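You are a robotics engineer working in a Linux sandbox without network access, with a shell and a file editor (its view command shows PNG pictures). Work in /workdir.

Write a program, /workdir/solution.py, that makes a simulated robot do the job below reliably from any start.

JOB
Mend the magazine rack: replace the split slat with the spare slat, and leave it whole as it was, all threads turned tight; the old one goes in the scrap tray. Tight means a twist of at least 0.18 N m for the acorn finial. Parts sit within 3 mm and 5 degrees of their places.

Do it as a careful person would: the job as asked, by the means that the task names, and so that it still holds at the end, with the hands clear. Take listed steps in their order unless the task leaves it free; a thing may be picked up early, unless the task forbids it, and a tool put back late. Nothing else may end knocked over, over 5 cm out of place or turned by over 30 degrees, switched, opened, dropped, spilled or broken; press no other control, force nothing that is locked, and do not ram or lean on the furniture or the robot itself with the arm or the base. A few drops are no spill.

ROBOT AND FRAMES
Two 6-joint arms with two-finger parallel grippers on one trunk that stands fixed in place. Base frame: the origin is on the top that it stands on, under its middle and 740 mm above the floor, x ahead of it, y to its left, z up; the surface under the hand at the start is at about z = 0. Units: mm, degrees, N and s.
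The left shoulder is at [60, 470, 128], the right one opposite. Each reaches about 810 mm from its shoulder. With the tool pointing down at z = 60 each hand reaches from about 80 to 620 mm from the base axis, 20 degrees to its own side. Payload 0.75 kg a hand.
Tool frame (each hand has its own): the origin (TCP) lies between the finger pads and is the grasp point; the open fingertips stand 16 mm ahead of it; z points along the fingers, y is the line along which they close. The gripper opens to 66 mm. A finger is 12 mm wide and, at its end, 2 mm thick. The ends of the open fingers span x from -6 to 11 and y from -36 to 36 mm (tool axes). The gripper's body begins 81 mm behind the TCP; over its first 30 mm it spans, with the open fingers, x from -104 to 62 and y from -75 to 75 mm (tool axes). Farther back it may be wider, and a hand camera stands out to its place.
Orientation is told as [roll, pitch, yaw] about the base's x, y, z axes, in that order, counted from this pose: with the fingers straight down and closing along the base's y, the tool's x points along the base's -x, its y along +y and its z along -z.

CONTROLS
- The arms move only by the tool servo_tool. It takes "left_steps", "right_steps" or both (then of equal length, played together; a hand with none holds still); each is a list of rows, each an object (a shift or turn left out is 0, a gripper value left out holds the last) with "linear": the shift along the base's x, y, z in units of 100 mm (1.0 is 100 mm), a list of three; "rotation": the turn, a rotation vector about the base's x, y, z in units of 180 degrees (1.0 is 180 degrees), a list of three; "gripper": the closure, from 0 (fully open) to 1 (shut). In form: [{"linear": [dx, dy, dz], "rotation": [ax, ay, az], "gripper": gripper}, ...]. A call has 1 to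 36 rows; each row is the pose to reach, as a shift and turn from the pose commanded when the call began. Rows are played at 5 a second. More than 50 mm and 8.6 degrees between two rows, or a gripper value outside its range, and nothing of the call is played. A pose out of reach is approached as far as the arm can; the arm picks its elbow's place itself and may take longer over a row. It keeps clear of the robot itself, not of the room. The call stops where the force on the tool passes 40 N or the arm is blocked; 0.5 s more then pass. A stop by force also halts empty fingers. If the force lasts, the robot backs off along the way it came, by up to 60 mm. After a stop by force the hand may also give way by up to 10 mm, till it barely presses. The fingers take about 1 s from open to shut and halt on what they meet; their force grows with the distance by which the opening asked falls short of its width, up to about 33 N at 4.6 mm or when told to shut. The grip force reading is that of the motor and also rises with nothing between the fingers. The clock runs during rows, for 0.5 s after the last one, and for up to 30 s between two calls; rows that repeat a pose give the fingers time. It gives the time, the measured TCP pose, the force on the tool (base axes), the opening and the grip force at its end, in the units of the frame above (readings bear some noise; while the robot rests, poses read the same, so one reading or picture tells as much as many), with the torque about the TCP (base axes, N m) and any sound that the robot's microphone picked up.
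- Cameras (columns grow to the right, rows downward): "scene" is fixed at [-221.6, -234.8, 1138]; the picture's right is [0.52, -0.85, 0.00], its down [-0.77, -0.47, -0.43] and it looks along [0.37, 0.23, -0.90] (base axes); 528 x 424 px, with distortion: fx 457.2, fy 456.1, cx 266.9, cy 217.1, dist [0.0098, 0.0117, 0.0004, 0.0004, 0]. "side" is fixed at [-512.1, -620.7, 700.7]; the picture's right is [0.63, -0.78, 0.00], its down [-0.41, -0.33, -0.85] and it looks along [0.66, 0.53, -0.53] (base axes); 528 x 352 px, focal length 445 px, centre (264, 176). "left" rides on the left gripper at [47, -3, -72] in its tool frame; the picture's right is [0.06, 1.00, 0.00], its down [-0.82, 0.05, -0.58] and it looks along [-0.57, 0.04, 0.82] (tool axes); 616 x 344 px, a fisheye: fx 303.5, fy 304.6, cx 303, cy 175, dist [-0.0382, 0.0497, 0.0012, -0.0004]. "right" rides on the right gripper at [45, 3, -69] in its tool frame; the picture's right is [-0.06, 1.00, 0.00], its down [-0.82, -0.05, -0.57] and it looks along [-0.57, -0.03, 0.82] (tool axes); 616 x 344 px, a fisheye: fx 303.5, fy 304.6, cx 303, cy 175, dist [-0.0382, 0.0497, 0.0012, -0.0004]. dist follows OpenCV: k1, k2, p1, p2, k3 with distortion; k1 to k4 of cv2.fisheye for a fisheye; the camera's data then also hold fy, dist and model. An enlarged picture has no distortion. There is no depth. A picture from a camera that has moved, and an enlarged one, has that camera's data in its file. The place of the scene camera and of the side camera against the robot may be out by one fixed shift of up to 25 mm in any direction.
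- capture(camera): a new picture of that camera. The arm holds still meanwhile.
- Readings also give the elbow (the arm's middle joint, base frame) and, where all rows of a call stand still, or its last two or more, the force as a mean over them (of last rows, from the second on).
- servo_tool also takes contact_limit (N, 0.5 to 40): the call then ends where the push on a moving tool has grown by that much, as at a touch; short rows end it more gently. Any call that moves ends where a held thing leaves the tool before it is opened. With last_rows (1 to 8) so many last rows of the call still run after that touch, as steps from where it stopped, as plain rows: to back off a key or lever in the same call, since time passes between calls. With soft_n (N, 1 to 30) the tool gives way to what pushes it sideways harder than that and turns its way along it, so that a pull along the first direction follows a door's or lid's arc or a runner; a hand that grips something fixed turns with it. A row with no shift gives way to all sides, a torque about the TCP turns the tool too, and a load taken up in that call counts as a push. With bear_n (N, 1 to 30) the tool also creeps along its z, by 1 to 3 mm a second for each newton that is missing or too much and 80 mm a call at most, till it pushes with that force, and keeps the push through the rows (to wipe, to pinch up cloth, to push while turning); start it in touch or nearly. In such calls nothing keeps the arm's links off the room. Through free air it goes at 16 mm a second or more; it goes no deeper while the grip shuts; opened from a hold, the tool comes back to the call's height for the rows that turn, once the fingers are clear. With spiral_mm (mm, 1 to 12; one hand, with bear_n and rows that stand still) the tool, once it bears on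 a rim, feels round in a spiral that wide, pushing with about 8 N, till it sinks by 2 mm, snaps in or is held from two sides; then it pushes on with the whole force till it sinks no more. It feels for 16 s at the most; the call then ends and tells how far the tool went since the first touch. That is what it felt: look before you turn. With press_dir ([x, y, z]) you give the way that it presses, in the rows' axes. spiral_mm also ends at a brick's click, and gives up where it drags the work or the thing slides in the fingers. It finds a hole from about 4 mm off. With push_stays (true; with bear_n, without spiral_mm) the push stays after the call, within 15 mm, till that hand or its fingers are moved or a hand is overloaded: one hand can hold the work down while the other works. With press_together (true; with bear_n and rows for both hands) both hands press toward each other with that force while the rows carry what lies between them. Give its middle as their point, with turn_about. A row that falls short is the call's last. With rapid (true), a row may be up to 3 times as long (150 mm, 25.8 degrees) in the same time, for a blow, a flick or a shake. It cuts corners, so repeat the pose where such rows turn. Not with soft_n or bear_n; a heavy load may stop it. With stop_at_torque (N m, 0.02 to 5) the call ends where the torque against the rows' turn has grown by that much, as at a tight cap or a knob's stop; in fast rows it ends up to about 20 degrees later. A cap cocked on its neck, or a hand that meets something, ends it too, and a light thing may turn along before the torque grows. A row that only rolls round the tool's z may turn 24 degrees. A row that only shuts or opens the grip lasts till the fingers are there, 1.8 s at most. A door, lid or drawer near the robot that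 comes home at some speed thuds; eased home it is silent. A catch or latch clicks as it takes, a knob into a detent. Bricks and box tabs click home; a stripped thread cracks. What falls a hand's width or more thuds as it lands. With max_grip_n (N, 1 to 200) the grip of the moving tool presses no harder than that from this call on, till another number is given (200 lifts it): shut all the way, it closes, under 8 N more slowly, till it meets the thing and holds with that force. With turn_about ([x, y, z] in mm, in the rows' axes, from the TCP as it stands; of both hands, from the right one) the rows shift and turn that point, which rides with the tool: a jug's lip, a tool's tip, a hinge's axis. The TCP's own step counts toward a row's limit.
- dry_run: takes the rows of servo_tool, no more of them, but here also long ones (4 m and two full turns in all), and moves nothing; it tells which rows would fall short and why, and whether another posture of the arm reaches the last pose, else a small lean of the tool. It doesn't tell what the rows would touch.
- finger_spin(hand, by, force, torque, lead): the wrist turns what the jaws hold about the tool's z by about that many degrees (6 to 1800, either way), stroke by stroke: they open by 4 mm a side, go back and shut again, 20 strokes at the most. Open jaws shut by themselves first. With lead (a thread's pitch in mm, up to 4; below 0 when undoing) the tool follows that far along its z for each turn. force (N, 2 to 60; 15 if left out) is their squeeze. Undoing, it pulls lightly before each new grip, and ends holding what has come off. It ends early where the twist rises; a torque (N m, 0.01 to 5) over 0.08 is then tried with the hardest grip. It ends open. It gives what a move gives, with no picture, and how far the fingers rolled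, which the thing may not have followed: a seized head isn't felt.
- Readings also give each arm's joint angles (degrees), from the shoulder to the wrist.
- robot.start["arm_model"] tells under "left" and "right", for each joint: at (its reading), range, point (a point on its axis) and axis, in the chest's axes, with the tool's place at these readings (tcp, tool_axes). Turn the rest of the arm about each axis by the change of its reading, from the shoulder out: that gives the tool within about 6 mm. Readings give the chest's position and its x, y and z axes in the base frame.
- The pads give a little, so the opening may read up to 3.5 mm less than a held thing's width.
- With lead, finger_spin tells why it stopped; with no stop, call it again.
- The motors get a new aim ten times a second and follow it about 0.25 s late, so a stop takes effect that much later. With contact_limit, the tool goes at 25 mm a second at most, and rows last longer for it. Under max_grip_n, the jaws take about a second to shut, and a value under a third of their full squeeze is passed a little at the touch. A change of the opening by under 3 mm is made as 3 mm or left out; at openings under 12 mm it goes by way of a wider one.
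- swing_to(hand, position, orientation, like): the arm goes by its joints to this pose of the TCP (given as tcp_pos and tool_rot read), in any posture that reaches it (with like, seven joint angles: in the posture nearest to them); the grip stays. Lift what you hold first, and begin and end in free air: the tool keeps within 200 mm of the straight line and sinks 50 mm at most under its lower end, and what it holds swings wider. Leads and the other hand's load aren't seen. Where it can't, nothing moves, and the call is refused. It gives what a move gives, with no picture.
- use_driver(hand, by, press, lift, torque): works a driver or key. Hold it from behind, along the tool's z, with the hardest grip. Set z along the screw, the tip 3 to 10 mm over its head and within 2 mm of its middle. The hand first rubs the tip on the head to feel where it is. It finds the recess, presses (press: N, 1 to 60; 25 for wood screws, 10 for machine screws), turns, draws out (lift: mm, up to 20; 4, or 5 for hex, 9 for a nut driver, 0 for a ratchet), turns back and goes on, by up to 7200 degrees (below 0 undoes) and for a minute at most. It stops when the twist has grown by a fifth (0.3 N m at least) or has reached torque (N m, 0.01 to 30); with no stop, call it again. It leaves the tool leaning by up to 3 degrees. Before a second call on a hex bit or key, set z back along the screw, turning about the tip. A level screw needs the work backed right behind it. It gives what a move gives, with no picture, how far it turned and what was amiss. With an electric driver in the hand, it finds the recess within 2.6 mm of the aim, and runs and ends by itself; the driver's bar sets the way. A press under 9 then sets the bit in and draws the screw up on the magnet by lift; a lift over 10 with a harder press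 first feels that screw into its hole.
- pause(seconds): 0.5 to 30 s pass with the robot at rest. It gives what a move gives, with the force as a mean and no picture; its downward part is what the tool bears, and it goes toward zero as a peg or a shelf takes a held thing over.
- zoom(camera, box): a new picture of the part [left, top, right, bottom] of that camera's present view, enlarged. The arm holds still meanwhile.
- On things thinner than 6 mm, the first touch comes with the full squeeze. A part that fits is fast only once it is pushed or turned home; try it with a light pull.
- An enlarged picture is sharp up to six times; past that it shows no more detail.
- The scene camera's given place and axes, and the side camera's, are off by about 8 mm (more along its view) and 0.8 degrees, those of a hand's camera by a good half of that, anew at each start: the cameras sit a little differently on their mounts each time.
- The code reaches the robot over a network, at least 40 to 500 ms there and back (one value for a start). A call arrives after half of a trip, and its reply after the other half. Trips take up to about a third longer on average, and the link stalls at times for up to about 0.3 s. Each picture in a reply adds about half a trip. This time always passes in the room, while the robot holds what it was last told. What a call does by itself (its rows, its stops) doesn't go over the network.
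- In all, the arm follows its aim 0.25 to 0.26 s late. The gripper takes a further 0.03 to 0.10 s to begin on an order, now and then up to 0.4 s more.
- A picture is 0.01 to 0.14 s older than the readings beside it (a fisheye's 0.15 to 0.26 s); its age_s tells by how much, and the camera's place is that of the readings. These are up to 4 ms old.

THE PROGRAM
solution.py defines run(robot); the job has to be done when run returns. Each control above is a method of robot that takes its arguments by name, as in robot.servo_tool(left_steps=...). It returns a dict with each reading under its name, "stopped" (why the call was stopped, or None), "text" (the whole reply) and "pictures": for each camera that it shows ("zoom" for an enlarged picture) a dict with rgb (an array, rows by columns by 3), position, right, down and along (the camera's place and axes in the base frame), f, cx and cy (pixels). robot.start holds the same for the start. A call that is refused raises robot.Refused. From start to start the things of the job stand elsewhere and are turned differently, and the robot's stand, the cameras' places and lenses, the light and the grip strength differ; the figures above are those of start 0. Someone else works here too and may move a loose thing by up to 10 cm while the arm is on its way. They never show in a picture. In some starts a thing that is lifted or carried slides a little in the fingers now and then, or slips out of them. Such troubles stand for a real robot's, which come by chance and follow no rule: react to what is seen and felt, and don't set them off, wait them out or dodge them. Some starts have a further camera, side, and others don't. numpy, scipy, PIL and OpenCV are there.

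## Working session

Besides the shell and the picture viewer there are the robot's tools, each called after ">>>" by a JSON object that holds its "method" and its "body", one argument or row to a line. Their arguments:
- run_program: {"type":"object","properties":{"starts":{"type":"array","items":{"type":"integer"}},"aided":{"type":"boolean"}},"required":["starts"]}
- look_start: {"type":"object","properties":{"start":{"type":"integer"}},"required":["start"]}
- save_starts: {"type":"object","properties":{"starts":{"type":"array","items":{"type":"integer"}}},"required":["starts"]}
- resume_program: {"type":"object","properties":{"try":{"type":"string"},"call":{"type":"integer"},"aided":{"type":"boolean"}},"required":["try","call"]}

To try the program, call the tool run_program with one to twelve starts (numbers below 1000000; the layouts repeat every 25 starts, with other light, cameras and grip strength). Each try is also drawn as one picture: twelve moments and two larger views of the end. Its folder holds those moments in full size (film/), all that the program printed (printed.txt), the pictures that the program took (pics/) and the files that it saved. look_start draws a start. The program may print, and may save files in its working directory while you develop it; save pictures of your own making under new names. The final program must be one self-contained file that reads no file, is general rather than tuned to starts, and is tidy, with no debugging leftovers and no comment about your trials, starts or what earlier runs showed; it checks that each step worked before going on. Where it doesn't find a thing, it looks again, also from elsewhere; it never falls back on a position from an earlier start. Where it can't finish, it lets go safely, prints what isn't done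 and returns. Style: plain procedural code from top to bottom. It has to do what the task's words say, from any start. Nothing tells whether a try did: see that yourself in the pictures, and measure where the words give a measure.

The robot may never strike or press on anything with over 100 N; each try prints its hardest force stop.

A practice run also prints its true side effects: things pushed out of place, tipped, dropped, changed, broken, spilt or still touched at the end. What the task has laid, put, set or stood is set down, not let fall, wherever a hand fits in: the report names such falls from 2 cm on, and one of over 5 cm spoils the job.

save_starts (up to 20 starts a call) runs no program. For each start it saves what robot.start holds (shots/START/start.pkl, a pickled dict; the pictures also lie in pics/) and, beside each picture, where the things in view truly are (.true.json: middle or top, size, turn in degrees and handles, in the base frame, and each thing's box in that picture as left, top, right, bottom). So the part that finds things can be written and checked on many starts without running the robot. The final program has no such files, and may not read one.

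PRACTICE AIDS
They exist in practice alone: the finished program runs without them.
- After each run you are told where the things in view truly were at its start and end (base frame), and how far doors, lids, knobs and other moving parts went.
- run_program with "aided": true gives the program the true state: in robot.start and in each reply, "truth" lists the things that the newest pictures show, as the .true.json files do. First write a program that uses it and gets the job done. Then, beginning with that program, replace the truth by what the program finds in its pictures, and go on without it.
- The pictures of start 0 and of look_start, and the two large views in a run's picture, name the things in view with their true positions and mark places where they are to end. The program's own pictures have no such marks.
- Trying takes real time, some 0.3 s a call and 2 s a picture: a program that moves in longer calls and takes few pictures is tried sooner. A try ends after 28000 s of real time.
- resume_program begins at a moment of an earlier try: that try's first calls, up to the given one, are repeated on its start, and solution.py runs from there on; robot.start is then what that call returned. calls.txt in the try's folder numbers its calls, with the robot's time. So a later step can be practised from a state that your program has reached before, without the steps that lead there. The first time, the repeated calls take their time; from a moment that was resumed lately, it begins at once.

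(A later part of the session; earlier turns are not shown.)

```bash
cd /workdir && cat src/f_find.py src/g_room.py
```

```text
# ---------------------------------------------------------------- finding things

BENCH = np.array([[-40.0, -560.0], [600.0, 560.0]])
# For each stuff, the least and the most brightness, redness and yellowness against the lit bench.
COLOUR_RANGES = {WALNUT: [(-2.0, 0.14, 0.08), (-0.15, 0.48, 0.8)], ASH: [(-0.75, -0.02, 0.11), (0.6, 0.24, 0.8)],
                 RED: [(-2.0, 0.45, -0.3), (0.6, 2.0, 0.4)], PAPER: [(0.08, -0.2, -0.3), (1.0, 0.05, -0.03)]}
# How much of its outline has to show, and how strongly its colour, before a thing counts as found.
LEAST_SHARE = {"slat": 0.35, "rail": 0.35, "finial": 0.2, "tray": 0.42, "rack": 0.38, "leaflet": 0.5}
LEAST_CONTRAST = {"slat": 0.6, "rail": 0.6, "finial": 0.5, "tray": 0.6, "rack": 0.2, "leaflet": 0.2}
CELL = 4.0


def bench_grid(low, high, spacing):
    xs, ys = (np.arange(first, last, spacing) for first, last in zip(low, high))
    return np.stack([*np.meshgrid(xs, ys, indexing="ij"), np.zeros((len(xs), len(ys)))], -1)


def look_up(world, picture, image, points):
    """What image (one value a pixel of the newest picture) holds at these points; not a number outside it."""
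    points = carry(inverse(located(world, "picture")), points)
    pixels = project(picture, points)
    return np.where(inside(picture, pixels) & (points[..., 2] > 0), sample(image, pixels), np.nan)


def against_bench(world, picture):
    smooth = cv2.GaussianBlur(shades(picture), (0, 0), 0.7)
    points = bench_grid((0, -450), (500, 450), 10).reshape(-1, 3)
    bench = np.column_stack([look_up(world, picture, smooth[..., k].copy(), points) for k in range(3)])
    bench = bench[np.isfinite(bench[:, 0])]
    bench = bench if len(bench) > 100 else smooth.reshape(-1, 3)
    return smooth - np.median(bench[bench[:, 0] >= np.median(bench[:, 0])], 0)


def likeness(world, picture, name, *unmasked):
    """How much each pixel looks like the stuff of name; not a number where another thing or a finger shows."""
    stuff = BULK[form(name)]["stuff"]
    low, high = np.array(COLOUR_RANGES[stuff])
    relative = against_bench(world, picture)
    if stuff == ASH:  # Pale wood loses its colour in strong light.
        relative += np.clip(relative[..., :1], 0, 0.5) * (0, 0.15, 0.3)
    image = np.clip(np.minimum(relative - low, high - relative) / (0.25, 0.1, 0.1) + 0.5, 0, 1).prod(-1).astype(np.float32)
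    covers = [(other, BULK[form(other)]) for other in world["shapes"] if other not in (name, *unmasked)]
    for other, part in covers + [(hand, part) for hand in HANDS for part in shape_of(world, hand)[:6]]:
        points = carry(inverse(located(world, "picture")) @ located(world, other), edge_points([part], 8))
        points = points[points[:, 2] > 0.3 * np.linalg.norm(points, axis=1)]
        if len(points) > 2:
            cv2.fillConvexPoly(image, cv2.convexHull(project(picture, points).astype(np.int32)), np.nan)
    return image


def probes(name):
    """Points just inside the patches of name and around them, with weights that measure the contrast."""
    points, weights = [], []
    for frame, width, length in PATCHES[form(name)]:
        for gap, weight in ((0, 1.0), (22, -0.8)):
            corners = np.array([(1, 1, 0), (1, -1, 0), (-1, -1, 0), (-1, 1, 0)]) * [width + gap, length + gap, 0]
            ring = np.vstack([np.linspace(first, last, int(np.linalg.norm(last - first) / 25) + 2, endpoint=False)
                              for first, last in zip(corners, np.roll(corners, 1, 0))])
            points.append(carry(frame, ring))
            weights.append(np.full(len(ring), weight / len(ring)))
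    return np.vstack(points), np.concatenate(weights) / (len(weights) / 2)


def likely_places(world, picture, image, name):
    """The places on the bench where name stands out most in its likeness, best first."""
    yaws = {"finial": [0], "rack": range(-45, 46, 3), "leaflet": range(-60, 61, 2)}.get(kind(name), range(-90, 90, 2))
    points, weights = probes(name)
    border = int(np.linalg.norm(points[:, :2], axis=1).max() / CELL) + 2
    grid = bench_grid(BENCH[0] - border * CELL, BENCH[1] + border * CELL, CELL)
    heights = np.round((points[:, 2] + STANDS_AT[form(name)]) / 4) * 4
    layers = {z: np.nan_to_num(look_up(world, picture, image, grid + Z * z)) for z in set(heights)}
    rows, columns = np.array(grid.shape[:2]) - 2 * border
    scores = np.zeros((len(yaws), rows, columns), np.float32)
    for score, yaw in zip(scores, yaws):
        cells = np.round(points @ turn(Z * yaw).T / CELL).astype(int) + border
        for (row, column, _), z, weight in zip(cells, heights, weights):
            score += np.float32(weight) * layers[z][row:row + rows, column:column + columns]
    best, places = scores.max(0), []
    while best.max() > 0.2 and len(places) < 4:
        row, column = np.unravel_index(best.argmax(), best.shape)
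        x, y, _ = grid[border + row, border + column]
        places.append(upright(x, y, 0, yaws[scores[:, row, column].argmax()]))
        cv2.circle(best, (int(column), int(row)), 10, 0, -1)
    return places


def contrast(world, picture, image, name):
    """How much more name looks like its stuff than its surroundings do; less if too little of it shows."""
    points, weights = probes(name)
    values = look_up(world, picture, image, carry(located(world, name), points))
    shown = weights[np.isfinite(values) & (weights > 0)].sum()
    return np.nan_to_num(values) @ weights / max(shown, 0.75)


def slid_along(world, picture, name):
    """How far a bar lies along its own length from where it is thought to be, judged by where its sides show."""
    if kind(name) not in BARS:
        return 0.0
    width, _, height = SHAPES[form(name)][0]["ends"].max((0, 1))
    frame = relation(world, "picture", name)[0]
    endless = block((-width, width), (-300, 300), (-height, height), BULK[form(name)]["stuff"], 0.6)
    edges = outline(picture, placed([endless], frame), in_the_way(world, name), 2.0)
    rim = edges["before"] != edges["behind"]
    if rim.sum() < 20:
        return 0.0
    match = support(np.zeros(len(rim)), *edge_evidence(picture, edges, 4)[2:], 1.5)[0][rim]
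    ys, slides = carry(inverse(frame), edges["points"][rim])[:, 1], np.arange(-140, 141, 2.0)
    length = BULK[form(name)]["ends"][..., 1].max()
    scores = (np.abs(ys - slides[:, None]) < length) @ (match - 0.3) - 0.04 * np.abs(slides)
    return slides[scores.argmax()]


def tried_at(world, picture, image, name, place):
    """Supposes that name is about at this place. Gives the share of its outline that shows, and what is then known."""
    shape = rack_solids(world["fitted"]) if name == "rack" else SHAPES[form(name)]
    least = max(LEAST_SHARE[kind(name)], 0.35)
    if name in world["frames"] and kind(name) in BARS and place[:3, 1] @ located(world, name)[:3, 1] < 0:
        place = place @ spin(Z * 180)
    for _ in range(2):
        trial = copied(world)
        stand(trial, name, place, 25 if name == "rack" else 12, 2.5)
        share = sight(trial, picture, name, shape, least=least - 0.1, spacing=4.0)
        slide = slid_along(trial, picture, name)
        place = located(trial, name) @ shift(y=slide)
        log('   place', name, place[:2, 3], heading(place), 'share', share, slide, contrast(trial, picture, image, name))
        if not share or abs(slide) < 8:
            break
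    trial["shapes"] = {**world["shapes"], name: shape}
    good = share >= least and abs(slide) < 12 and contrast(trial, picture, image, name) > LEAST_CONTRAST[kind(name)]
    return share * good, trial


def spot(world, picture, name):
    """Searches the whole newest picture for name, which stands or lies somewhere on the bench."""
    names = postures(name)
    for posture in names:
        world["shapes"].pop(posture, None)
    image = likeness(world, picture, names[0])
    for place in likely_places(world, picture, image, names[0]):
        share, best = tried_at(world, picture, image, names[0], place)
        for fallen in names[1:]:
            trials = [tried_at(world, picture, image, fallen, place @ spin(Z * yaw))
                      for yaw in (range(0, 360, 30) if kind(name) == "finial" else [0])]
            share, best = max([(share * 1.1, best)] + trials, key=lambda trial: trial[0])
        if share:
            world.update(best)
            return True
    return False


def still_there(world, picture, name):
    """Whether the newest picture shows name about where it was; its place is then improved."""
    share = sight(world, picture, name, least=0.35)
    log('   there', name, slid_along(world, picture, name))
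    return share > 0 and abs(slid_along(world, picture, name)) < 24


def stand(world, name, place, slip, twist):
    """Notes that name stands on the bench, about at this place."""
    place = upright(*place[:2, 3], STANDS_AT[form(name)], heading(place))
    tilt, twist = {"finial": (0.1, 0), "fallen finial": (12, 4 * twist)}.get(form(name), (0.1, twist))
    define(world, name, place, (slip, slip, 0.2, tilt, 0.1, twist))


# ---------------------------------------------------------------- where there is room

# The trunk, the wall behind the bench, and the feet of the arms.
FIXTURES = [lathed([(45, 0), (45, 400)], ROBOT, 8), block((585, 600), (-720, 570), (0, 800), PAPER)] + [
    part for side in (-1, 1) for part in placed(
        [lathed([(105, 0), (105, 25)], ROBOT, 12), lathed([(100, 0), (100, 180), (85, 260)], ROBOT, 16)], shift(60, side * 470))]
WORK_AREA = np.array([[20.0, -480.0], [510.0, 500.0]])
# Where each kind of part is best set down (as by the left hand), so that room is left for the others.
PARK_NEAR = {"finial": (400, 262), "rail": (560, 230), "slat": (360, 620)}
RACK_FOOT = edge_points([block((-14, DEPTH + 14), (-150, 150), (0, 30), WALNUT)], 10)
LEAN, GRIP_SPARE, FOREARM_RADIUS = 15.0, 24.0, 35.0


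def rack_at(place):
    return placed([BULK["rack"]], place)


def obstacles(world, *without):
    return FIXTURES + [placed([BULK[form(name)]], located(world, name))[0] for name in world["shapes"]
                       if name not in without and world["parent"][name] is None]


def gaps_to(solids, points):
    """How far each set of points stays from all of the solids."""
    points = points.astype(np.float32)
    return np.min([(points @ planes[:, :3].T + planes[:, 3]).max(-1).min(-1)
                   for planes in (part["planes"].astype(np.float32) for part in solids)], 0)


def room(solids, frames, points):
    """How far the points, carried by each of the frames, stay from all of the solids."""
    return gaps_to(solids, np.einsum("...ij,nj->...ni", frames[..., :3, :3], points) + frames[..., None, :3, 3])


def hand_points(opening):
    fingers = finger_solids(opening)[:6]
    return np.vstack([edge_points(HAND_BODY, 25), np.unique(edge_points(fingers, 30).round(), axis=0)])


def grip_on(name, hand, along=12.0, lean=0.0):
    """The tool's pose in the frame of a part; on a bar the wrist leans toward the hand's own side."""
    if kind(name) == "finial":
        return tool_pose(Z * GRIP_HEIGHT[form(name)], 90, lean)
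    return tool_pose((0, SIDE[hand] * along, GRIP_HEIGHT[form(name)]), -90 * SIDE[hand], LEAN + lean)


def well_held(world, hand, name):
    """Whether the part lies in the fingers about as it has to for fitting it."""
    miss = offset(grip_on(name, hand, 0), inverse(world["frames"][name]))
    return np.linalg.norm(miss[:3]) < 35 and np.linalg.norm(miss[3:]) < 10


def ease(world, hand, name, tools, solids):
    """The least of the room for hand and forearm and of the arm's leeway, at these poses and on the way down to them."""
    above = tools.copy()
    above[:, 2, 3] = CARRY_HEIGHT
    wrists, directions = tools[:, :3, 3] - HAND_LENGTH * tools[:, :3, 2], forearms(world, hand, tools)[1]
    forearm = wrists[:, None] - np.arange(0, 200, 20)[:, None] * directions[:, None]
    return np.min([room(solids, tools, hand_points(WIDTH[form(name)] + GRIP_SPARE)), gaps_to(solids, forearm) - FOREARM_RADIUS,
                   10 + leeway(world, hand, tools), np.maximum(10 + leeway(world, hand, above), 2)], 0)


def ways_to_take(name, hand):
    """For each way: how far the part's frame is turned, as its symmetry allows, the grip, and its drawback."""
    if form(name) == "fallen finial":  # The fingers point toward its foot, so that it can be stood up.
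        return [(0, spin(Z * yaw) @ grip_on(name, hand, lean=lean), 0) for yaw, lean in ((0, 45), (180, -38))]
    if form(name) == "finial":
        return [(yaw, grip_on(name, hand, lean=lean), 11 * (lean != 0) + 0.02 * abs(lean))
                for yaw in range(0, 360, 15) for lean in (0, 30, -20, -35)]
    if form(name) == "fallen slat":  # The middle is left for the other hand.
        return [(yaw, grip_on(name, hand, along), 0.1 * (95 - along)) for yaw in (0, 180) for along in (95, 70, 45, 20, 0)]
    return [(yaw, grip_on(name, hand, along, lean),
             11 * (abs(along) > 25 or lean != 0) + 0.02 * (abs(along - 12) + abs(lean)) + yaw / 90)
            for yaw in (0, 180) for along in (12, 0, -12, 22, -22, 45, -45, 70, -70, 95, -95) for lean in (0, 20, -45)]


def choose_grip(world, name, hands, solids):
    """How to take a part from the bench: the room left, the hand, the part's frame as it is turned, and the grip."""
    choices = []
    for hand in hands:
        ways = [(located(world, name) @ spin(Z * yaw), grip, drawback) for yaw, grip, drawback in ways_to_take(name, hand)]
        tools = np.array([frame @ grip for frame, grip, _ in ways])
        eases, twists = ease(world, hand, name, tools, solids), wrist_places(world, hand, tools)[2]
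        for (frame, grip, drawback), room_left, twist in zip(ways, eases, twists):
            merit = min(room_left, 18) - drawback - 0.002 * abs(twist) + 0.01 * SIDE[hand] * frame[1, 3]
            choices.append((merit if room_left > 0 else room_left - 100, room_left, hand, frame, grip))
    return max(choices, key=lambda choice: choice[0])[1:]


def parking_place(world, hand, name):
    """A free place on the bench where the hand can set its part down and take it again."""
    solids = obstacles(world) + [part for place in world["rack's way"] for part in rack_at(place)]
    grid = bench_grid(*WORK_AREA, 10.0).reshape(-1, 3) + Z * STANDS_AT[form(name)]
    frames = np.array([upright(*point, yaw) for yaw in range(0, 360, 90) for point in grid])
    grips = (inverse(world["frames"][name]), grip_on(name, hand))
    frames = frames[np.min([leeway(world, hand, frames @ grip) for grip in grips], 0) > 5]
    points = edge_points([BULK[form(name)]], 15)
    corners = np.einsum("fij,nj->fni", frames[:, :2, :3], points) + frames[:, None, :2, 3]
    frames = frames[np.all((corners > WORK_AREA[0] - 15) & (corners < WORK_AREA[1]), axis=(1, 2))]
    gaps = room(solids, frames, np.vstack([points, points + np.sign(points) * X * GRIP_SPARE / 2]))
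    frames, gaps = frames[gaps > 6], gaps[gaps > 6]
    enough = np.minimum(gaps / 3, 6.5) if kind(name) == "slat" else np.minimum(gaps / 1.5, 18)
    scores = np.min([enough] + [ease(world, hand, name, frames @ grip, solids) for grip in grips], 0)
    frames, scores = frames[scores > 2], scores[scores > 2]
    if len(frames) == 0:
        raise RuntimeError(f"there is no room to set the {name} down")
    twists = wrist_places(world, hand, frames @ grips[0])[2] - wrist_places(world, hand, located(world, hand))[2]
    scores -= 0.02 * np.linalg.norm(frames[:, :2, 3] * (1, SIDE[hand]) - PARK_NEAR[kind(name)], axis=1) + 0.005 * np.abs(twists)
    return frames[scores.argmax()]


def tray_place(world, hand, name):
    options = [(x, yaw) for x in (0, 6, -6, 12, -12) for yaw in (0, 180)]
    frames = np.array([located(world, "tray") @ upright(x, 0, TRAY_FLOOR + STANDS_AT[form(name)], yaw) for x, yaw in options])
    scores = np.minimum(ease(world, hand, name, frames @ inverse(world["frames"][name]), obstacles(world, "tray")), 12)
    return frames[np.argmax(scores - [0.3 * abs(x) for x, _ in options])]


def viewpoint(hand):
    """From where, in the rack's frame, this hand watches the other one's work."""
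    return tool_pose((60, SIDE[hand] * 215, 250), -108 * SIDE[hand], 25)


def rack_grip(hand):
    return tool_pose((DEPTH, SIDE[hand] * 12, RAIL_TOP - 3), -90 * SIDE[hand], LEAN)


def working_leeway(world, racks):
    """How well both arms reach the side of the rack that comes apart."""
    return np.min([leeway(world, hand, racks @ tool) for hand in HANDS for tool in (
        slat_seat(0) @ grip_on("slat", hand, 0), shift(z=CARRY_HEIGHT) @ grip_on("slat", hand), viewpoint(hand),
        tool_pose((0, SIDE[hand] * POST_Y, CARRY_HEIGHT), 0))], 0)


def crowding(gaps):
    return 40 * np.exp(-np.maximum(gaps, -30) / 8)


def working_places(world, *without):
    """The best places for the rack to be worked on, each with its merit."""
    grid = bench_grid((170, -100), (231, 101), 4.0).reshape(-1, 3)
    racks = np.array([upright(*point, yaw) for point in grid for yaw in range(-20, 21, 4)])
    reach_left = working_leeway(world, racks)
    racks, reach_left = racks[reach_left > 2], reach_left[reach_left > 2]
    merits = 0.6 * np.minimum(reach_left, 20) - 0.3 * np.degrees(np.abs(racks[:, 1, 0]))
    merits -= crowding(room(obstacles(world, "rack", *without), racks, RACK_FOOT))
    return [(racks[k], merits[k]) for k in np.argsort(-merits)[:40]]


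def home_places(world):
    """Where the rack stood, and places close by in case something is in the way there now."""
    return [(located(world, "home") @ shift(x, y), -np.hypot(x, y) - 40 * (x != 0 or y != 0))
            for x in range(-30, 31, 15) for y in range(-30, 31, 15)]


def places_clear_of(world, hand, name, tool):
    """Places close to the rack's present one, each with the merit of the room that it leaves this hand at this pose."""
    places = [shift(x, y) @ located(world, "rack") for x in range(-90, 91, 15) for y in range(-90, 91, 15)]
    return [(place, 2 * min(ease(world, hand, name, tool[None], rack_at(place))[0], 15)) for place in places]


def plan_slide(world, goals, *without):
    """The best way to slide the rack to one of the goals: the room that it leaves, the hand, and its stops."""
    first, solids = located(world, "rack"), obstacles(world, "rack", *without)
    plans = []
    for goal, merit in goals:
        for corner in (between(first, goal, 0.5), upright(first[0, 3], goal[1, 3], 0, heading(goal)),
                       upright(goal[0, 3], first[1, 3], 0, heading(first))):
            way = np.array([between(*leg, share) for leg in ((first, corner), (corner, goal)) for share in (0.3, 0.6, 1)])
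            length = np.linalg.norm(np.diff([first[:3, 3], corner[:3, 3], goal[:3, 3]], axis=0), axis=1).sum()
            gaps = room(solids, way, RACK_FOOT)
            for hand in HANDS:
                reach_left = leeway(world, hand, np.array([first, corner, goal]) @ rack_grip(hand)).min()
                worth = merit - crowding(gaps).mean() - 0.02 * length + 0.2 * min(reach_left, 35) - 100 * (reach_left < 0)
                plans.append((worth, gaps.min(), hand, [corner, goal]))
    return max(plans, key=lambda plan: plan[0])[1:]
```

```bash
cd /workdir && sed -n 1,330p src/h_skills.py
```

```text
# ---------------------------------------------------------------- looking with the hands

# Places (as for the left hand), yaws and leans from which a hand's camera overlooks the bench.
LOOKOUTS = [((330, 330, 320), -150, 0), ((360, 170, 330), -195, 0), ((190, 400, 320), -20, 15), ((230, 190, 330), 50, 10),
            ((330, 200, 330), -45, 10)]
JOSTLE = np.array([1.5, 1.5, 0, 0, 0, 0.5])


def other_hand(hand):
    return HANDS[hand == "left"]


def look(world, camera, *names, points=None):
    """Takes a picture and fits the named things to it. Tells for each of them whether it is there."""
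    picture = snap(world, camera, points)
    return [sight(world, picture, name, least=LEAST_SHARE[kind(name)]) > 0 for name in names]


def rest(world, hand):
    tool = tool_pose((250, SIDE[hand] * 400, 340), -40 * SIDE[hand])
    if np.linalg.norm(located(world, hand)[:3, 3] - tool[:3, 3]) > 30:
        travel(world, hand, tool, within=15)


def lookouts(world, name):
    """The cameras to search with, and the hands' poses for it; first those near the last place of name."""
    fixed = [(camera, None) for camera in world["lens"] if camera not in HANDS]
    views = [(hand, tool_pose((x, SIDE[hand] * y, z), SIDE[hand] * yaw, lean))
             for (x, y, z), yaw, lean in LOOKOUTS for hand in HANDS]
    if name in world["frames"]:
        last = at_height(located(world, name), 340)[:3, 3]
        near = [(hand, tool_pose(last - 70 * turn(Z * yaw) @ X, yaw)) for hand in HANDS for yaw in range(0, 360, 90)]
        near = sorted((view for view in near if leeway(world, *view) > 5), key=lambda view: -leeway(world, *view))
        views = near[:3] + sorted(views, key=lambda view: -SIDE[view[0]] * last[1])
    return fixed + views if name in ("rack", "leaflet") else views + fixed


def search(world, name):
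    """Searches the bench for name, from one place after another. Tells whether it was found."""
    for camera, tool in lookouts(world, name):
        if tool is not None:
            rest(world, other_hand(camera))
            if not held_by(world, camera):
                set_grip(world, camera, FULL_OPENING)
            travel(world, camera, within_reach(world, camera, tool), within=15)
        picture = snap(world, camera)
        for landmark in ("rack", "leaflet"):
            if landmark != name and landmark in world["shapes"]:
                sight(world, picture, landmark, least=0.45)
        if spot(world, picture, name):
            return True
    return False


def find(world, name):
    if not search(world, name):
        raise RuntimeError(f"the {name} was not found")


def see_loose(world, hand, name):
    """Looks at a thing on the bench, which someone may have moved. Tells whether it is in the picture, in the same posture."""
    picture = snap(world, hand)
    return (still_there(world, picture, name) or spot(world, picture, name)) and name in world["shapes"]


def in_tray(world, name):
    """Looks into the tray. Tells whether a good length of pale wood shows on its floor."""
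    floor = bench_grid((-52, -147), (53, 148), 3.0) + Z * (TRAY_FLOOR + 10)
    rest(world, "right")
    set_grip(world, "left", FULL_OPENING)
    for back, yaw in (((190, 60, 320), -160), ((60, 190, 320), -100)):
        view = tool_pose(located(world, "tray")[:3, 3] + back, yaw)
        travel(world, "left", within_reach(world, "left", view), within=15)
        picture = snap(world, "left")
        if not (still_there(world, picture, "tray") or spot(world, picture, "tray")):
            find(world, "tray")
            continue
        pale = look_up(world, picture, likeness(world, picture, name, "tray"), carry(located(world, "tray"), floor))
        log('TRAY', np.any(pale > 0.5, axis=0).mean(), np.mean(pale > 0.5))
        if np.any(pale > 0.5, axis=0).mean() > 0.5:
            return True
    return False


def jostled(world, amount=1.0):
    loosen(world, "rack", amount * JOSTLE)


def note_fitted(world, name, fitted):
    """A fitted part counts as a piece of the rack."""
    if fitted:
        lose_track(world, name)
    world["fitted"] = world["fitted"] | {name} if fitted else world["fitted"] - {name}
    world["shapes"]["rack"] = rack_solids(world["fitted"])


def rack_seen(world, hand):
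    """Looks at the rack, which may have been nudged. Tells whether it is there."""
    return sight_anew(world, snap(world, hand), "rack", JOSTLE, 0.3)


def see_rack(world, hand):
    if not rack_seen(world, hand):
        raise RuntimeError("the rack is not where it was")


def see_held(world, hand, name):
    """Looks how the part lies in the fingers now. Tells whether it is still deep in them, and not tipped."""
    bar = kind(name) in BARS
    doubts = (0, 1.5, 1.5, 2 * bar, 0, 0)
    loosen(world, name, doubts)
    seen = sight_anew(world, snap(world, hand), name, doubts, LEAST_SHARE[kind(name)])
    slip = offset(inverse(world["gripped"][hand]), inverse(world["frames"][name]))
    log('HELD', seen, slip)
    return slip[2] > -9 and (not bar or seen and abs(slip[4]) < 8)


def calibrate(world, hand):
    """Learns the errors of an arm and its camera from views of its own fingers, against the pale bench, and of the rack."""
    side, seen = SIDE[hand], 0
    regain_command(world, hand)
    for x, y, yaw in ((300, 340, -10), (300, 340, -35), (340, 230, 0), (280, 400, -20)):
        travel(world, hand, tool_pose((x, side * y, 330), side * yaw), within=15)
        seen += sight_fingers(world, snap(world, hand), hand) > 0
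        if seen == 2:
            break
    if not seen:
        raise RuntimeError(f"the {hand} camera does not make out the fingers")
    seen = 0
    for (x, y, z), yaw, lean in (((170, 300, 340), 110, 15), ((210, 200, 330), 130, 5), ((110, 170, 320), 90, 15),
                                 ((130, 260, 330), 80, 0)):
        view = located(world, "rack") @ tool_pose((x, side * y, z), -side * yaw, lean)
        travel(world, hand, within_reach(world, hand, view), within=10)
        seen += sight(world, snap(world, hand), "rack") > 0
    if seen < 2:
        raise RuntimeError(f"the {hand} camera does not make out the rack")


def blemishes(world, picture):
    """For each slat, how red the reddest spot on its inner face is and how dark its darkest streak."""
    ys, zs = np.arange(-100, 101, 1.5), np.arange(-6, 6.1, 1.0)
    rack = relation(world, "picture", "rack")[0]
    smooth = cv2.GaussianBlur(shades(picture), (0, 0), 1.5)
    covers = placed(world["shapes"]["rack"], rack) + [
        part for hand in HANDS for part in placed(shape_of(world, hand)[:6], relation(world, "picture", hand)[0])]
    result = np.zeros((6, 2))
    for level in range(6):
        points = carry(rack @ slat_seat(level), [(6, y, z) for y in ys for z in zs])
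        pixels = project(picture, points)
        shown = inside(picture, pixels) & (cast(covers, unit(points))[0] > np.linalg.norm(points, axis=1) - 1)
        if shown.sum() > 200:
            values = sample(smooth, pixels[shown])
            values -= np.median(values, 0)
            result[level] = np.sort(values[:, 1])[-12], -np.sort(values[:, 0])[40]
    return result


def split_level(world):
    """Which slat is the split one, counted from the lowest."""
    face = [(6, y, z) for y in (-110, 110) for z in (SLAT_FLOOR, POST_TOP)]
    for hand, y, yaw in (("right", -80, 160), ("left", 80, -160), ("right", -20, 175)):
        rest(world, other_hand(hand))
        travel(world, hand, within_reach(world, hand, located(world, "rack") @ tool_pose((140, y, 300), yaw)), within=8)
        see_rack(world, hand)
        marks = blemishes(world, snap(world, hand, carry(located(world, "rack"), face)))
        log('MARKS', marks.T)
        scores = marks @ (1, 0.2)
        if np.diff(np.sort(scores))[-1] > 0.15:
            return int(scores.argmax())
    raise RuntimeError("no slat looks split")


# ---------------------------------------------------------------- taking and letting go

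def close_on(world, hand, name):
    """Shuts the fingers. If they hold the part, it lies squarely between them and moves with them."""
    set_grip(world, hand, 0)
    if not holds(world, hand, name):
        return False
    if form(name) == "finial":
        yaw = heading(inverse(located(world, name)) @ located(world, hand) @ inverse(grip_on(name, hand)))
        world["frames"][name] = world["frames"][name] @ spin(Z * yaw)
    hang(world, name, hand)
    frame = world["frames"][name]
    frame = spin(np.degrees(np.cross(frame[:3, 0], Y * np.sign(frame[1, 0])))) @ frame
    frame[1, 3] = 0
    force_onto(world, name, frame, np.array([0, 1, 1, 1, 0, 0]), (0.2, 0.5, 0.5, 0.3, 0.4, 0.2))
    world["gripped"][hand] = frame
    return True


def open_for(world, hand, name):
    set_grip(world, hand, WIDTH[form(name)] + GRIP_SPARE)


def relax(world, hand):
    """Takes the strain out of the arm, so that it does not spring when the fingers open."""
    move(world, hand, located(world, hand), free=False)


def let_go(world, hand, name):
    """Opens the fingers and draws them up, clear of the part."""
    open_for(world, hand, name)
    reach(world, hand, raised(located(world, hand), 55), step=15, within=6)


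def tool_for(world, name, frame):
    """The pose of the holding hand that brings its part to frame."""
    return frame @ inverse(world["frames"][name])


def lower(world, hand, name, frame):
    """Lowers the part until it rests at frame, and lets go."""
    reach(world, hand, tool_for(world, name, raised(frame, 14)), step=12, within=3)
    move(world, hand, tool_for(world, name, raised(frame, -3.5)), step=3, free=False)
    relax(world, hand)
    place = located(world, name)
    define(world, name, upright(*place[:2, 3], frame[2, 3], heading(place)), (2, 3, 0.3, 0.1, 0.1, form(name) != "finial"))
    let_go(world, hand, name)


def come_down_on(world, hand, name, grip):
    """Lowers the open fingers around a part on the bench, as long as it stays where it was."""
    planned = located(world, name)
    travel(world, hand, raised(planned @ grip, 90), within=5)
    for height in (35, 0, None):
        if not see_loose(world, hand, name):
            return False
        if form(name) == "finial":
            world["frames"][name][:3, :3] = planned[:3, :3]
        found = upright(*located(world, name)[:3, 3], heading(located(world, name)))
        moved, planned = offset(planned, found), found
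        if np.linalg.norm(moved[:3]) > (4 if height is None else 15) or abs(moved[5]) > (8 if kind(name) in BARS else 20):
            return False
        if height is not None:
            reach(world, hand, raised(planned @ grip, height), step=12, within=2)
        loosen(world, name, ON_BENCH * (1, 2, 0, 0, 0, 0.5 * (kind(name) in BARS)))
    world["frames"][name] = planned
    return True


def make_room(world, name, hands, room_left):
    """Slides the rack away from a part if it is the rack that keeps the hands off it. Tells whether it did."""
    wider, hand, frame, grip = choose_grip(world, name, hands, obstacles(world, name, "rack"))
    if wider > room_left + 3:
        slide_rack(world, *plan_slide(world, places_clear_of(world, hand, name, frame @ grip))[1:], 4)
    elif room_left < -8:
        lose_track(world, name)
        raise RuntimeError(f"there is no room to take the {name}")
    return wider > room_left + 3


def take_from_bench(world, name, hands):
    """Grips a part that stands or lies on the bench and lifts it. Gives the one of the hands that holds it."""
    for _ in range(5):
        if not any(posture in world["shapes"] for posture in postures(name)):
            find(world, name)
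        name = next(posture for posture in postures(name) if posture in world["shapes"])
        room_left, hand, frame, grip = choose_grip(world, name, hands, obstacles(world, name))
        log('GRIP', name, room_left, hand, frame[:3, 3], heading(frame), grip[:3, 3], turn_of(grip @ inverse(grip_on(name, hand))))
        if room_left < 0 and make_room(world, name, hands, room_left):
            continue
        if np.linalg.norm((located(world, other_hand(hand)) - located(world, name))[:2, 3]) < 330:
            rest(world, other_hand(hand))
        stand(world, name, frame, 6, 3)
        open_for(world, hand, name)
        if come_down_on(world, hand, name, grip) and close_on(world, hand, name):
            place = located(world, name)
            reach(world, hand, raised(located(world, hand), 40), step=8, within=6)
            if see_held(world, hand, name):
                return hand
            lower(world, hand, name, upright(*place[:2, 3], STANDS_AT[form(name)], heading(place)))
        else:
            let_go(world, hand, name)
    raise RuntimeError(f"the {name} could not be picked up")


def hand_over(world, giver, name):
    """Passes a slat that is held by its edges to the other hand, which takes it by its faces."""
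    taker, fallen, side = other_hand(giver), held_by(world, giver), SIDE[giver]
    along = 107 - side * inverse(world["frames"][fallen])[1, 3]
    rest(world, taker)
    open_for(world, taker, name)
    travel(world, giver, tool_for(world, fallen, shift(300, 0, 330) @ spin(-X * 45 * side) @ spin(-Z * 90)), within=5)
    for back, approach in ((80, travel), (35, reach), (0, reach)):
        grip = spin(Y * 90 * side) @ raised(grip_on(name, taker, along), back)
        approach(world, taker, located(world, fallen) @ grip, within=2.5)
        sight_anew(world, snap(world, taker), fallen, (0.3, 2, 1, 1.5, 1, 0.5), 0.25)
    define(world, name, spin(Y * 90 * side), np.ones(6), fallen)
    if not close_on(world, taker, name):
        lose_track(world, name)
        raise RuntimeError(f"the {taker} hand did not get hold of the {name}")
    world["shapes"][name] = SLAT
    lose_track(world, fallen)
    open_for(world, giver, fallen)
    reach(world, giver, located(world, giver) @ shift(z=-70), step=15, within=8)
    rest(world, giver)
    see_held(world, taker, name)
    return taker


def set_down(world, hand, name, frame):
    travel(world, hand, tool_for(world, name, raised(frame, 70)), within=5)
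    see_held(world, hand, name)
    lower(world, hand, name, frame)


def park(world, hand):
    name = held_by(world, hand)
    set_down(world, hand, name, parking_place(world, hand, name))
    if not see_loose(world, hand, name):
        find(world, name)


def stand_up(world, hand, name):
    """Swings a finial that was picked up from its side onto its foot. How it then stands has to be seen afresh."""
    lose_track(world, held_by(world, hand))
    world["gripped"][hand] = world["gripped"][hand] @ TOPPLED["finial"]
    define(world, name, world["gripped"][hand], (0.2, 1, 1, 0.3, 0.3, 0.3), hand)
    world["shapes"][name] = FINIAL
    set_down(world, hand, name, parking_place(world, hand, name))
    find(world, name)


# ---------------------------------------------------------------- sliding the rack

MOST_LEAD = np.array([26, 26, 0, 0, 0, 6])
```

```bash
cd /workdir && sed -n 331,600p src/h_skills.py; cat src/i_job.py
```

```text
def drag(world, hand, goal, within):
    """Draws the held rack to the goal in short steps. The arm gives, so its aim is led by what it trails."""
    first, grip = located(world, "rack"), relation(world, "rack", hand)[0]
    count, lead, held = strides(first, goal, 20, 3), np.zeros(6), grip
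    for k in range(1, count + 12):
        aim = between(first, goal, min(k / count, 1)) @ shift(DEPTH)
        if move(world, hand, nudged(aim, lead) @ shift(-DEPTH) @ grip, step=8, swing=2, free=False):
            raise RuntimeError("the rack does not slide")
        rail = located(world, hand) @ inverse(held) @ shift(DEPTH, 0, RAIL_TOP)
        stand(world, "rack", upright(*rail[:3, 3], heading(rail)) @ shift(-DEPTH), 3, 1.5)
        if k >= count:
            see_rack(world, hand)
            held = relation(world, "rack", hand)[0]
        miss = offset(located(world, "rack") @ shift(DEPTH), aim) * ON_BENCH
        log('drag', k, count, 'miss', miss[[0, 1, 5]], 'lead', lead[[0, 1, 5]])
        size = np.linalg.norm(miss * (1, 1, 0, 0, 0, 3))
        if k >= count and size < within:
            return
        lead = np.clip(lead + miss * (0.6 + 1.5 / max(size, 1.5)), -MOST_LEAD, MOST_LEAD)


def slide_rack(world, hand, stops, within):
    """Holds the rack by its fixed rail and slides it over the bench through the stops."""
    grip = rack_grip(hand)
    rest(world, other_hand(hand))
    set_grip(world, hand, FULL_OPENING)
    travel(world, hand, raised(located(world, "rack") @ grip, 45), within=3)
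    see_rack(world, hand)
    reach(world, hand, located(world, "rack") @ grip, step=12, within=2)
    see_rack(world, hand)
    set_grip(world, hand, 0)
    if not holds(world, hand, "rail"):
        raise RuntimeError("the rack could not be gripped")
    jostled(world)
    see_rack(world, hand)
    drag(world, hand, stops[0], 12)
    drag(world, hand, stops[1], within)
    relax(world, hand)
    let_go(world, hand, "rail")
    jostled(world)
    see_rack(world, hand)
    log('SLID', offset(stops[1], located(world, "rack")))


# ---------------------------------------------------------------- the rail and the slats

def mounted(world, name, seat, doubts):
    define(world, name, seat, doubts, "rack")
    world["shapes"][name] = SHAPES[form(name)]
    note_fitted(world, name, False)


def take_bar(world, hand, name):
    """Draws the rail or the uppermost slat straight up and out of the rack. Tells whether it was there."""
    grip = raised(world["frames"][name], 2.5) @ grip_on(name, hand)
    rest(world, other_hand(hand))
    open_for(world, hand, name)
    travel(world, hand, located(world, "rack") @ raised(grip, 40), within=3)
    see_rack(world, hand)
    reach(world, hand, located(world, "rack") @ grip, step=12, within=1.5)
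    see_rack(world, hand)
    if not close_on(world, hand, name):
        return False
    stopped = move(world, hand, raised(located(world, hand), STUD_TOP + 35 - grip[2, 3]), step=6, free=False)
    if stopped:
        raise RuntimeError(f"the {name} does not come out: {stopped}")
    jostled(world)
    see_rack(world, hand)
    return True


def stand_by(world, hand, rise=0.0):
    """Brings this hand to where it watches the other one's work on the rack."""
    view = raised(located(world, "rack") @ viewpoint(hand), rise)
    miss = offset(view, located(world, hand))
    if np.abs(miss).max() > 70 or np.abs(miss[3:]).max() > 10:
        set_grip(world, hand, FULL_OPENING)
        travel(world, hand, view, within=8)
    elif np.linalg.norm(miss[:3]) > 15:
        reach(world, hand, view, within=8)
    see_rack(world, hand)


def watch(world, hand, name, rim, doubts, rise=0.0):
    """Sees, from the other hand and then from the holding one, how the part stands to the rack."""
    viewer, bar = other_hand(hand), kind(name) in BARS
    y = SIDE[viewer] * 120 if bar else world["seats"][name][1, 3]
    heights = (rim - 20, relation(world, "rack", name)[0][2, 3] + (25 if bar else 45))
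    near = carry(located(world, "rack"), [(x, y + dy, z) for x in (-20, 20) for dy in (-30, 30) for z in heights])
    jostled(world, 0.7)
    loosen(world, name, doubts)
    for more in (0, 25, 50):
        stand_by(world, viewer, rise + more)
        picture = snap(world, viewer, near)
        if sight(world, picture, "rack", least=0.25) and sight_anew(world, picture, name, doubts, 0.23 if bar else 0.15):
            break
    else:
        raise RuntimeError(f"the {name} cannot be made out over the rack")
    look(world, hand, "rack", name)
    if bar:
        look(world, hand, "rack", name, points=near)


def misfit(world, name, seat):
    """How far the ends of the held part lie from where they are in its seat, in the rack's axes."""
    ends = np.array([-Y, Y]) * SLAT_END * (kind(name) in BARS)
    return carry(relation(world, "rack", name)[0], ends) - carry(seat, ends)


def rock_down(world, hand, name, drop):
    """Lowers the part while the wrist sways a little, so that it slips in wherever it meets a rim."""
    tool, rack = located(world, hand), located(world, "rack")
    wrist = carry(tool, -Z * HAND_LENGTH)
    count = 6 * int(np.ceil(drop / 4.2))
    stops = []
    for k in range(1, count + 1):
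        sway = 0.6 * np.sin(k * np.pi / 3) * rack[:3, 0]
        if kind(name) == "finial":
            sway = 0.6 * sway + 0.35 * np.sin(k * np.pi / 6) * rack[:3, 1]
        stops.append(raised(spin(sway, wrist) @ tool, -drop * k / count))
    move(world, hand, *stops, free=False)


def enter(world, hand, name, seat, rim, depth):
    """Brings the part over its seat and feeds it in, past the height rim where it would catch."""
    rise = rim + STANDS_AT[form(name)] - seat[2, 3]

    def aim(height):
        return tool_for(world, name, located(world, "rack") @ raised(seat, rise + height))

    stand_by(world, other_hand(hand), STUD_TOP + 12 - rim)
    travel(world, hand, overhead(world, hand, aim(0)), within=8)
    if not see_held(world, hand, name):
        raise RuntimeError(f"the {name} has slid in the fingers")
    reach(world, hand, aim(STUD_TOP + 18 - rim), step=15, within=3)
    watch(world, hand, name, rim, (0.1, 5, 2.5, 3, 0.5, 0.2), STUD_TOP + 12 - rim)
    for _ in range(6):
        for _ in range(4):
            height = relation(world, "rack", name)[0][2, 3] - seat[2, 3] - rise
            reach(world, hand, aim(max(height, 6)), aim(6), step=8, within=0.7, tries=4)
            watch(world, hand, name, rim, (0.05, 0.7, 0.7, 0.7, 0.2, 0.1))
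            miss = misfit(world, name, seat)
            log('HOVER', miss.ravel() - [0, 0, rise] * 2)
            if np.abs(miss[:, :2]).max() < 1.1 and np.ptp(miss[:, 2]) < 3:
                break
        rock_down(world, hand, name, miss[:, 2].mean() - rise + depth)
        watch(world, hand, name, rim, (0.2, 1, 3, 2.5, 0.5, 0.3))
        miss = misfit(world, name, seat)
        log('DOWN', miss.ravel() - [0, 0, rise] * 2)
        if miss[:, 2].max() < rise - 2.8:
            return
        reach(world, hand, raised(located(world, hand), 20), step=5, within=4)
        watch(world, hand, name, rim, (0.2, 1.5, 2.5, 2.5, 0.5, 0.3))
    raise RuntimeError(f"the {name} does not go into its place")


def fit_bar(world, hand, name):
    """Feeds a slat into its grooves, or the rail onto its studs, and lowers it home."""
    seat = world["seats"][name]
    enter(world, hand, name, seat, POST_TOP if kind(name) == "slat" else STUD_TOP, 12)
    for _ in range(3):
        move(world, hand, tool_for(world, name, located(world, "rack") @ raised(seat, -2.5)), step=4, free=False)
        loosen(world, name, (0.2, 1, 2, 1.5, 0.5, 0.3))
        jostled(world)
        for camera in (other_hand(hand), hand):
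            look(world, camera, "rack", name)
        miss = misfit(world, name, seat)
        log('HOME', miss.ravel())
        if miss[:, 2].mean() < 2 and np.abs(miss).max() < 5:
            break
    else:
        raise RuntimeError(f"the {name} does not go home")
    relax(world, hand)
    note_fitted(world, name, True)
    let_go(world, hand, name)
    jostled(world)
    see_rack(world, hand)


# ---------------------------------------------------------------- the finials

STROKE, TIGHT_TWIST = 150.0, 0.35
STROKE_RISE = PITCH * STROKE / 180


def finial_gap(world, hand, name, expected):
    """Centres the open fingers on the finial that stands on its stud. Gives how high it stands over the rail."""
    roll(world, hand, -wrist_angle(world, hand))
    mounted(world, name, raised(world["seats"][name], np.clip(expected, 0, LOOSE_GAP)), (0.3, 0.3, 1.6, 1, 1, 0))
    jostled(world)
    see_rack(world, hand)
    for points in (None, carry(located(world, name), [(-35, 0, -25), (35, 0, 55)])):
        look(world, other_hand(hand), "rack", name, points=points)
    gap = world["frames"][name][2, 3] - RAIL_TOP
    place = carry(located(world, "rack") @ world["seats"][name], Z * (gap + GRIP_HEIGHT["finial"]))
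    reach(world, hand, tool_pose(place, tool_yaw(located(world, hand))), step=10, within=1.5)
    log('GAP', expected, gap)
    return gap


def regrip(world, hand, name, angle):
    roll(world, hand, angle - wrist_angle(world, hand))
    set_grip(world, hand, 0)
    return holds(world, hand, name)


def unscrew(world, hand, name):
    """Turns the finial off its stud, stroke by stroke, and lifts it. Tells whether it was there."""
    stand_by(world, other_hand(hand))
    open_for(world, hand, name)
    travel(world, hand, located(world, name) @ tool_pose(Z * 70, -90 * SIDE[hand]), within=3)
    see_rack(world, hand)
    reach(world, hand, located(world, name) @ tool_pose(Z * GRIP_HEIGHT["finial"], -90 * SIDE[hand]), step=10, within=1.5)
    gap = world["frames"][name][2, 3] - RAIL_TOP
    for _ in range(7):
        for _ in range(3):
            if not regrip(world, hand, name, -STROKE):
                return False
            roll(world, hand, 2 * STROKE)
            open_for(world, hand, name)
        before, gap = gap, finial_gap(world, hand, name, gap + 3 * STROKE_RISE)
        if before > LOOSE_GAP - 2 and gap < before + 2 * STROKE_RISE and close_on(world, hand, name):
            reach(world, hand, raised(located(world, hand), 30), step=4, within=5)
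            jostled(world)
            see_rack(world, hand)
            see_held(world, hand, name)
            return True
    raise RuntimeError(f"the {name} does not come undone")


def tighten(world, hand):
    """Turns on in small steps while the twist grows. Tells whether the finial has come tight."""
    twists = []
    while len(twists) < 14 and max(twists, default=0) < TIGHT_TWIST:
        roll(world, hand, -3, step=1)
        twists.append(-np.dot(world["reading"][hand + "_wrist_torque"], located(world, hand)[:3, 2]))
    log('TWISTS', np.array(twists))
    return twists[-1] >= TIGHT_TWIST or np.median(twists[-7:]) > 0.25


def screw_on(world, hand, name):
    """Sets the finial on its stud and turns it down, stroke by stroke, until it is tight."""
    enter(world, hand, name, world["seats"][name] @ spin(-Z * 90), STUD_TOP, 7)
    relax(world, hand)
    gap = LOOSE_GAP
    mounted(world, name, raised(world["seats"][name], gap), np.ones(6))
    for stroke in range(16):
        begun = wrist_angle(world, hand)
        stopped = roll(world, hand, -STROKE - begun, step=12, stop_at_torque=0.12)
        gap -= PITCH * (begun - wrist_angle(world, hand)) / 360
        log('STROKE', stroke, wrist_angle(world, hand), world["reading"][hand + "_wrist_torque"], stopped)
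        open_for(world, hand, name)
        if stopped or stroke % 3 == 0:
            gap = finial_gap(world, hand, name, gap)
        if stopped and gap < 1.5:
            tight = regrip(world, hand, name, 30) and tighten(world, hand)
            open_for(world, hand, name)
            if tight:
                note_fitted(world, name, True)
                let_go(world, hand, name)
                return
        if not regrip(world, hand, name, STROKE):
            lose_track(world, name)
            raise RuntimeError(f"the {name} is not on its stud")
    raise RuntimeError(f"the {name} does not come tight")


# ---------------------------------------------------------------- the steps of the job

def take(world, name):
    """Takes a part from the rack or from the bench. Gives the hand that holds it."""
    hand = "right" if name == "right finial" else "left"
    if name in world["fitted"]:
        mounted(world, name, world["seats"][name], (0.3, 0.6, 0.3, 0.1, 0.3, 0.2))
    if world["parent"].get(name) == "rack":
        if (unscrew if kind(name) == "finial" else take_bar)(world, hand, name):
            return hand
        let_go(world, hand, name)
        lose_track(world, name)
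    return take_from_bench(world, name, [hand] if kind(name) == "finial" else HANDS)


def survey(world):
    find(world, "rack")
    search(world, "leaflet")
    for hand in HANDS:
        calibrate(world, hand)
        rest(world, hand)
    find(world, "tray")
    find(world, "spare slat")
    split = list(SEATS)[-1 - split_level(world)]
    world["seats"].update({"split slat": SEATS[split], "spare slat": SEATS[split]})
    world["fitted"] = world["fitted"] - {split} | {"split slat"}
    world["above"] = list(SEATS)[:list(SEATS).index(split)]
    define(world, "home", np.eye(4), np.zeros(6), "rack")
    hang(world, "home", None)


def rack_in_reach(world):
    return working_leeway(world, located(world, "rack")) > -3


def bring_rack_into_reach(world):
    if rack_in_reach(world):
        return
    gap, hand, stops = plan_slide(world, working_places(world))
    if gap < 15 and "spare slat" in world["shapes"] and world["parent"]["spare slat"] is None:
        wider, _, world["rack's way"] = plan_slide(world, working_places(world, "spare slat"), "spare slat")
        if wider > gap + 6:
            park(world, take(world, "spare slat"))
            gap, hand, stops = plan_slide(world, working_places(world))
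    log('PLAN', gap, hand, [(stop[:2, 3], heading(stop)) for stop in stops])
    world["rack's way"] = stops[1:]
    slide_rack(world, hand, stops, 4)


def take_off(world, name):
    bring_rack_into_reach(world)
    park(world, take(world, name))


def scrap(world, name):
    if name not in world["fitted"] and in_tray(world, name):
        return
    bring_rack_into_reach(world)
    hand = take(world, name)
    held = held_by(world, hand)
    travel(world, hand, tool_for(world, held, raised(tray_place(world, hand, held), 200)), within=8)
    loosen(world, "tray", ON_BENCH * (3, 3, 0, 0, 0, 1))
    if not see_loose(world, hand, "tray"):
        find(world, "tray")
    set_down(world, hand, held, tray_place(world, hand, held))
    if not in_tray(world, held):
        lose_track(world, held)
        raise RuntimeError(f"the {name} does not lie in the tray")


def refit(world, name):
    for _ in range(5):
        bring_rack_into_reach(world)
        hand = take(world, name)
        if form(held_by(world, hand)) == "fallen slat":
            hand = hand_over(world, hand, name)
        if form(held_by(world, hand)) == "fallen finial":
            stand_up(world, hand, name)
        elif rack_in_reach(world) and well_held(world, hand, name):
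            return (fit_bar if kind(name) in BARS else screw_on)(world, hand, name)
        else:
            park(world, hand)
    raise RuntimeError(f"the {name} cannot be gripped so as to fit it")


def put_rack_back(world):
    for _ in range(3):
        _, hand, stops = plan_slide(world, home_places(world))
        log('PLAN', hand, [(stop[:2, 3], heading(stop)) for stop in stops])
        if np.linalg.norm(offset(stops[1], located(world, "rack")) * (1, 1, 0, 0, 0, 2)) < 2.5:
            break
        slide_rack(world, hand, stops, 2)


def steps_of(world):
    """What is to be done, in order: the words for it, the function that does it, and the part."""
    return [("slide the rack into reach", bring_rack_into_reach),
            *[(f"take off the {name}", take_off, name) for name in world["above"]],
            ("lay the split slat in the scrap tray", scrap, "split slat"),
            *[(f"fit the {name}", refit, name) for name in ["spare slat"] + world["above"][::-1]],
            ("slide the rack back", put_rack_back)]


# ---------------------------------------------------------------- mishaps

def clear_hands(world):
    """Opens the fingers that carry nothing, and draws both hands back."""
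    for hand in HANDS:
        if not held_by(world, hand):
            set_grip(world, hand, world["reading"][hand + "_opening"] + GRIP_SPARE)
        rest(world, hand)


def empty_hands(world):
    for hand in HANDS:
        if held_by(world, hand):
            park(world, hand)


def look_in_seat(world, name):
    """Sees whether a part that was lost over its place in the rack has come to rest there."""
    seat = world["seats"][name]
    if np.linalg.norm((located(world, "rack") @ seat - located(world, name))[:2, 3]) > 25:
        return
    for hand in HANDS:
        stand_by(world, hand)
    mounted(world, name, raised(seat, 3), (2, 2, 6, 2, 2, 1))
    points = carry(located(world, name), edge_points([BULK[form(name)]]))
    seen = [look(world, hand, name, points=points)[0] for hand in HANDS]
    if not any(seen) or world["frames"][name][2, 3] < seat[2, 3] - 4:
        lose_track(world, name)


def recover(world):
    """Frees the hands and finds out how things stand."""
    clear_hands(world)
    if "home" not in world["frames"]:
        return empty_hands(world)
    viewer = min(HANDS, key=lambda hand: held_by(world, hand) is not None)
    travel(world, viewer, within_reach(world, viewer, raised(located(world, "rack") @ viewpoint(viewer), 60)), within=15)
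    if not rack_seen(world, viewer):
        find(world, "rack")
    empty_hands(world)
    for name in set(world["seats"]) & set(world["frames"]) - set(world["shapes"]) - world["fitted"]:
        look_in_seat(world, name)


def persist(world, words, step, *details):
    """Does a step; after a mishap it starts the step afresh. Tells whether it was done."""
    for attempt in range(8):
        try:
            if attempt:
                recover(world)
            step(world, *details)
            return True
        except (RuntimeError, world["robot"].Refused) as trouble:
            log(traceback.format_exc())
            print(f"Trying to {words}: {trouble}")
    return False


def run(robot):
    world = new_world(robot)
    steps = [("mend the rack",)]
    if persist(world, "look the job over", survey):
        steps = steps_of(world)
        while steps and persist(world, *steps[0]):
            steps.pop(0)
    for last_step in (empty_hands, clear_hands):
        persist(world, "leave the hands clear", last_step)
    print("Not done: " + "; ".join(step[0] for step in steps) if steps else "The rack is mended.")
```

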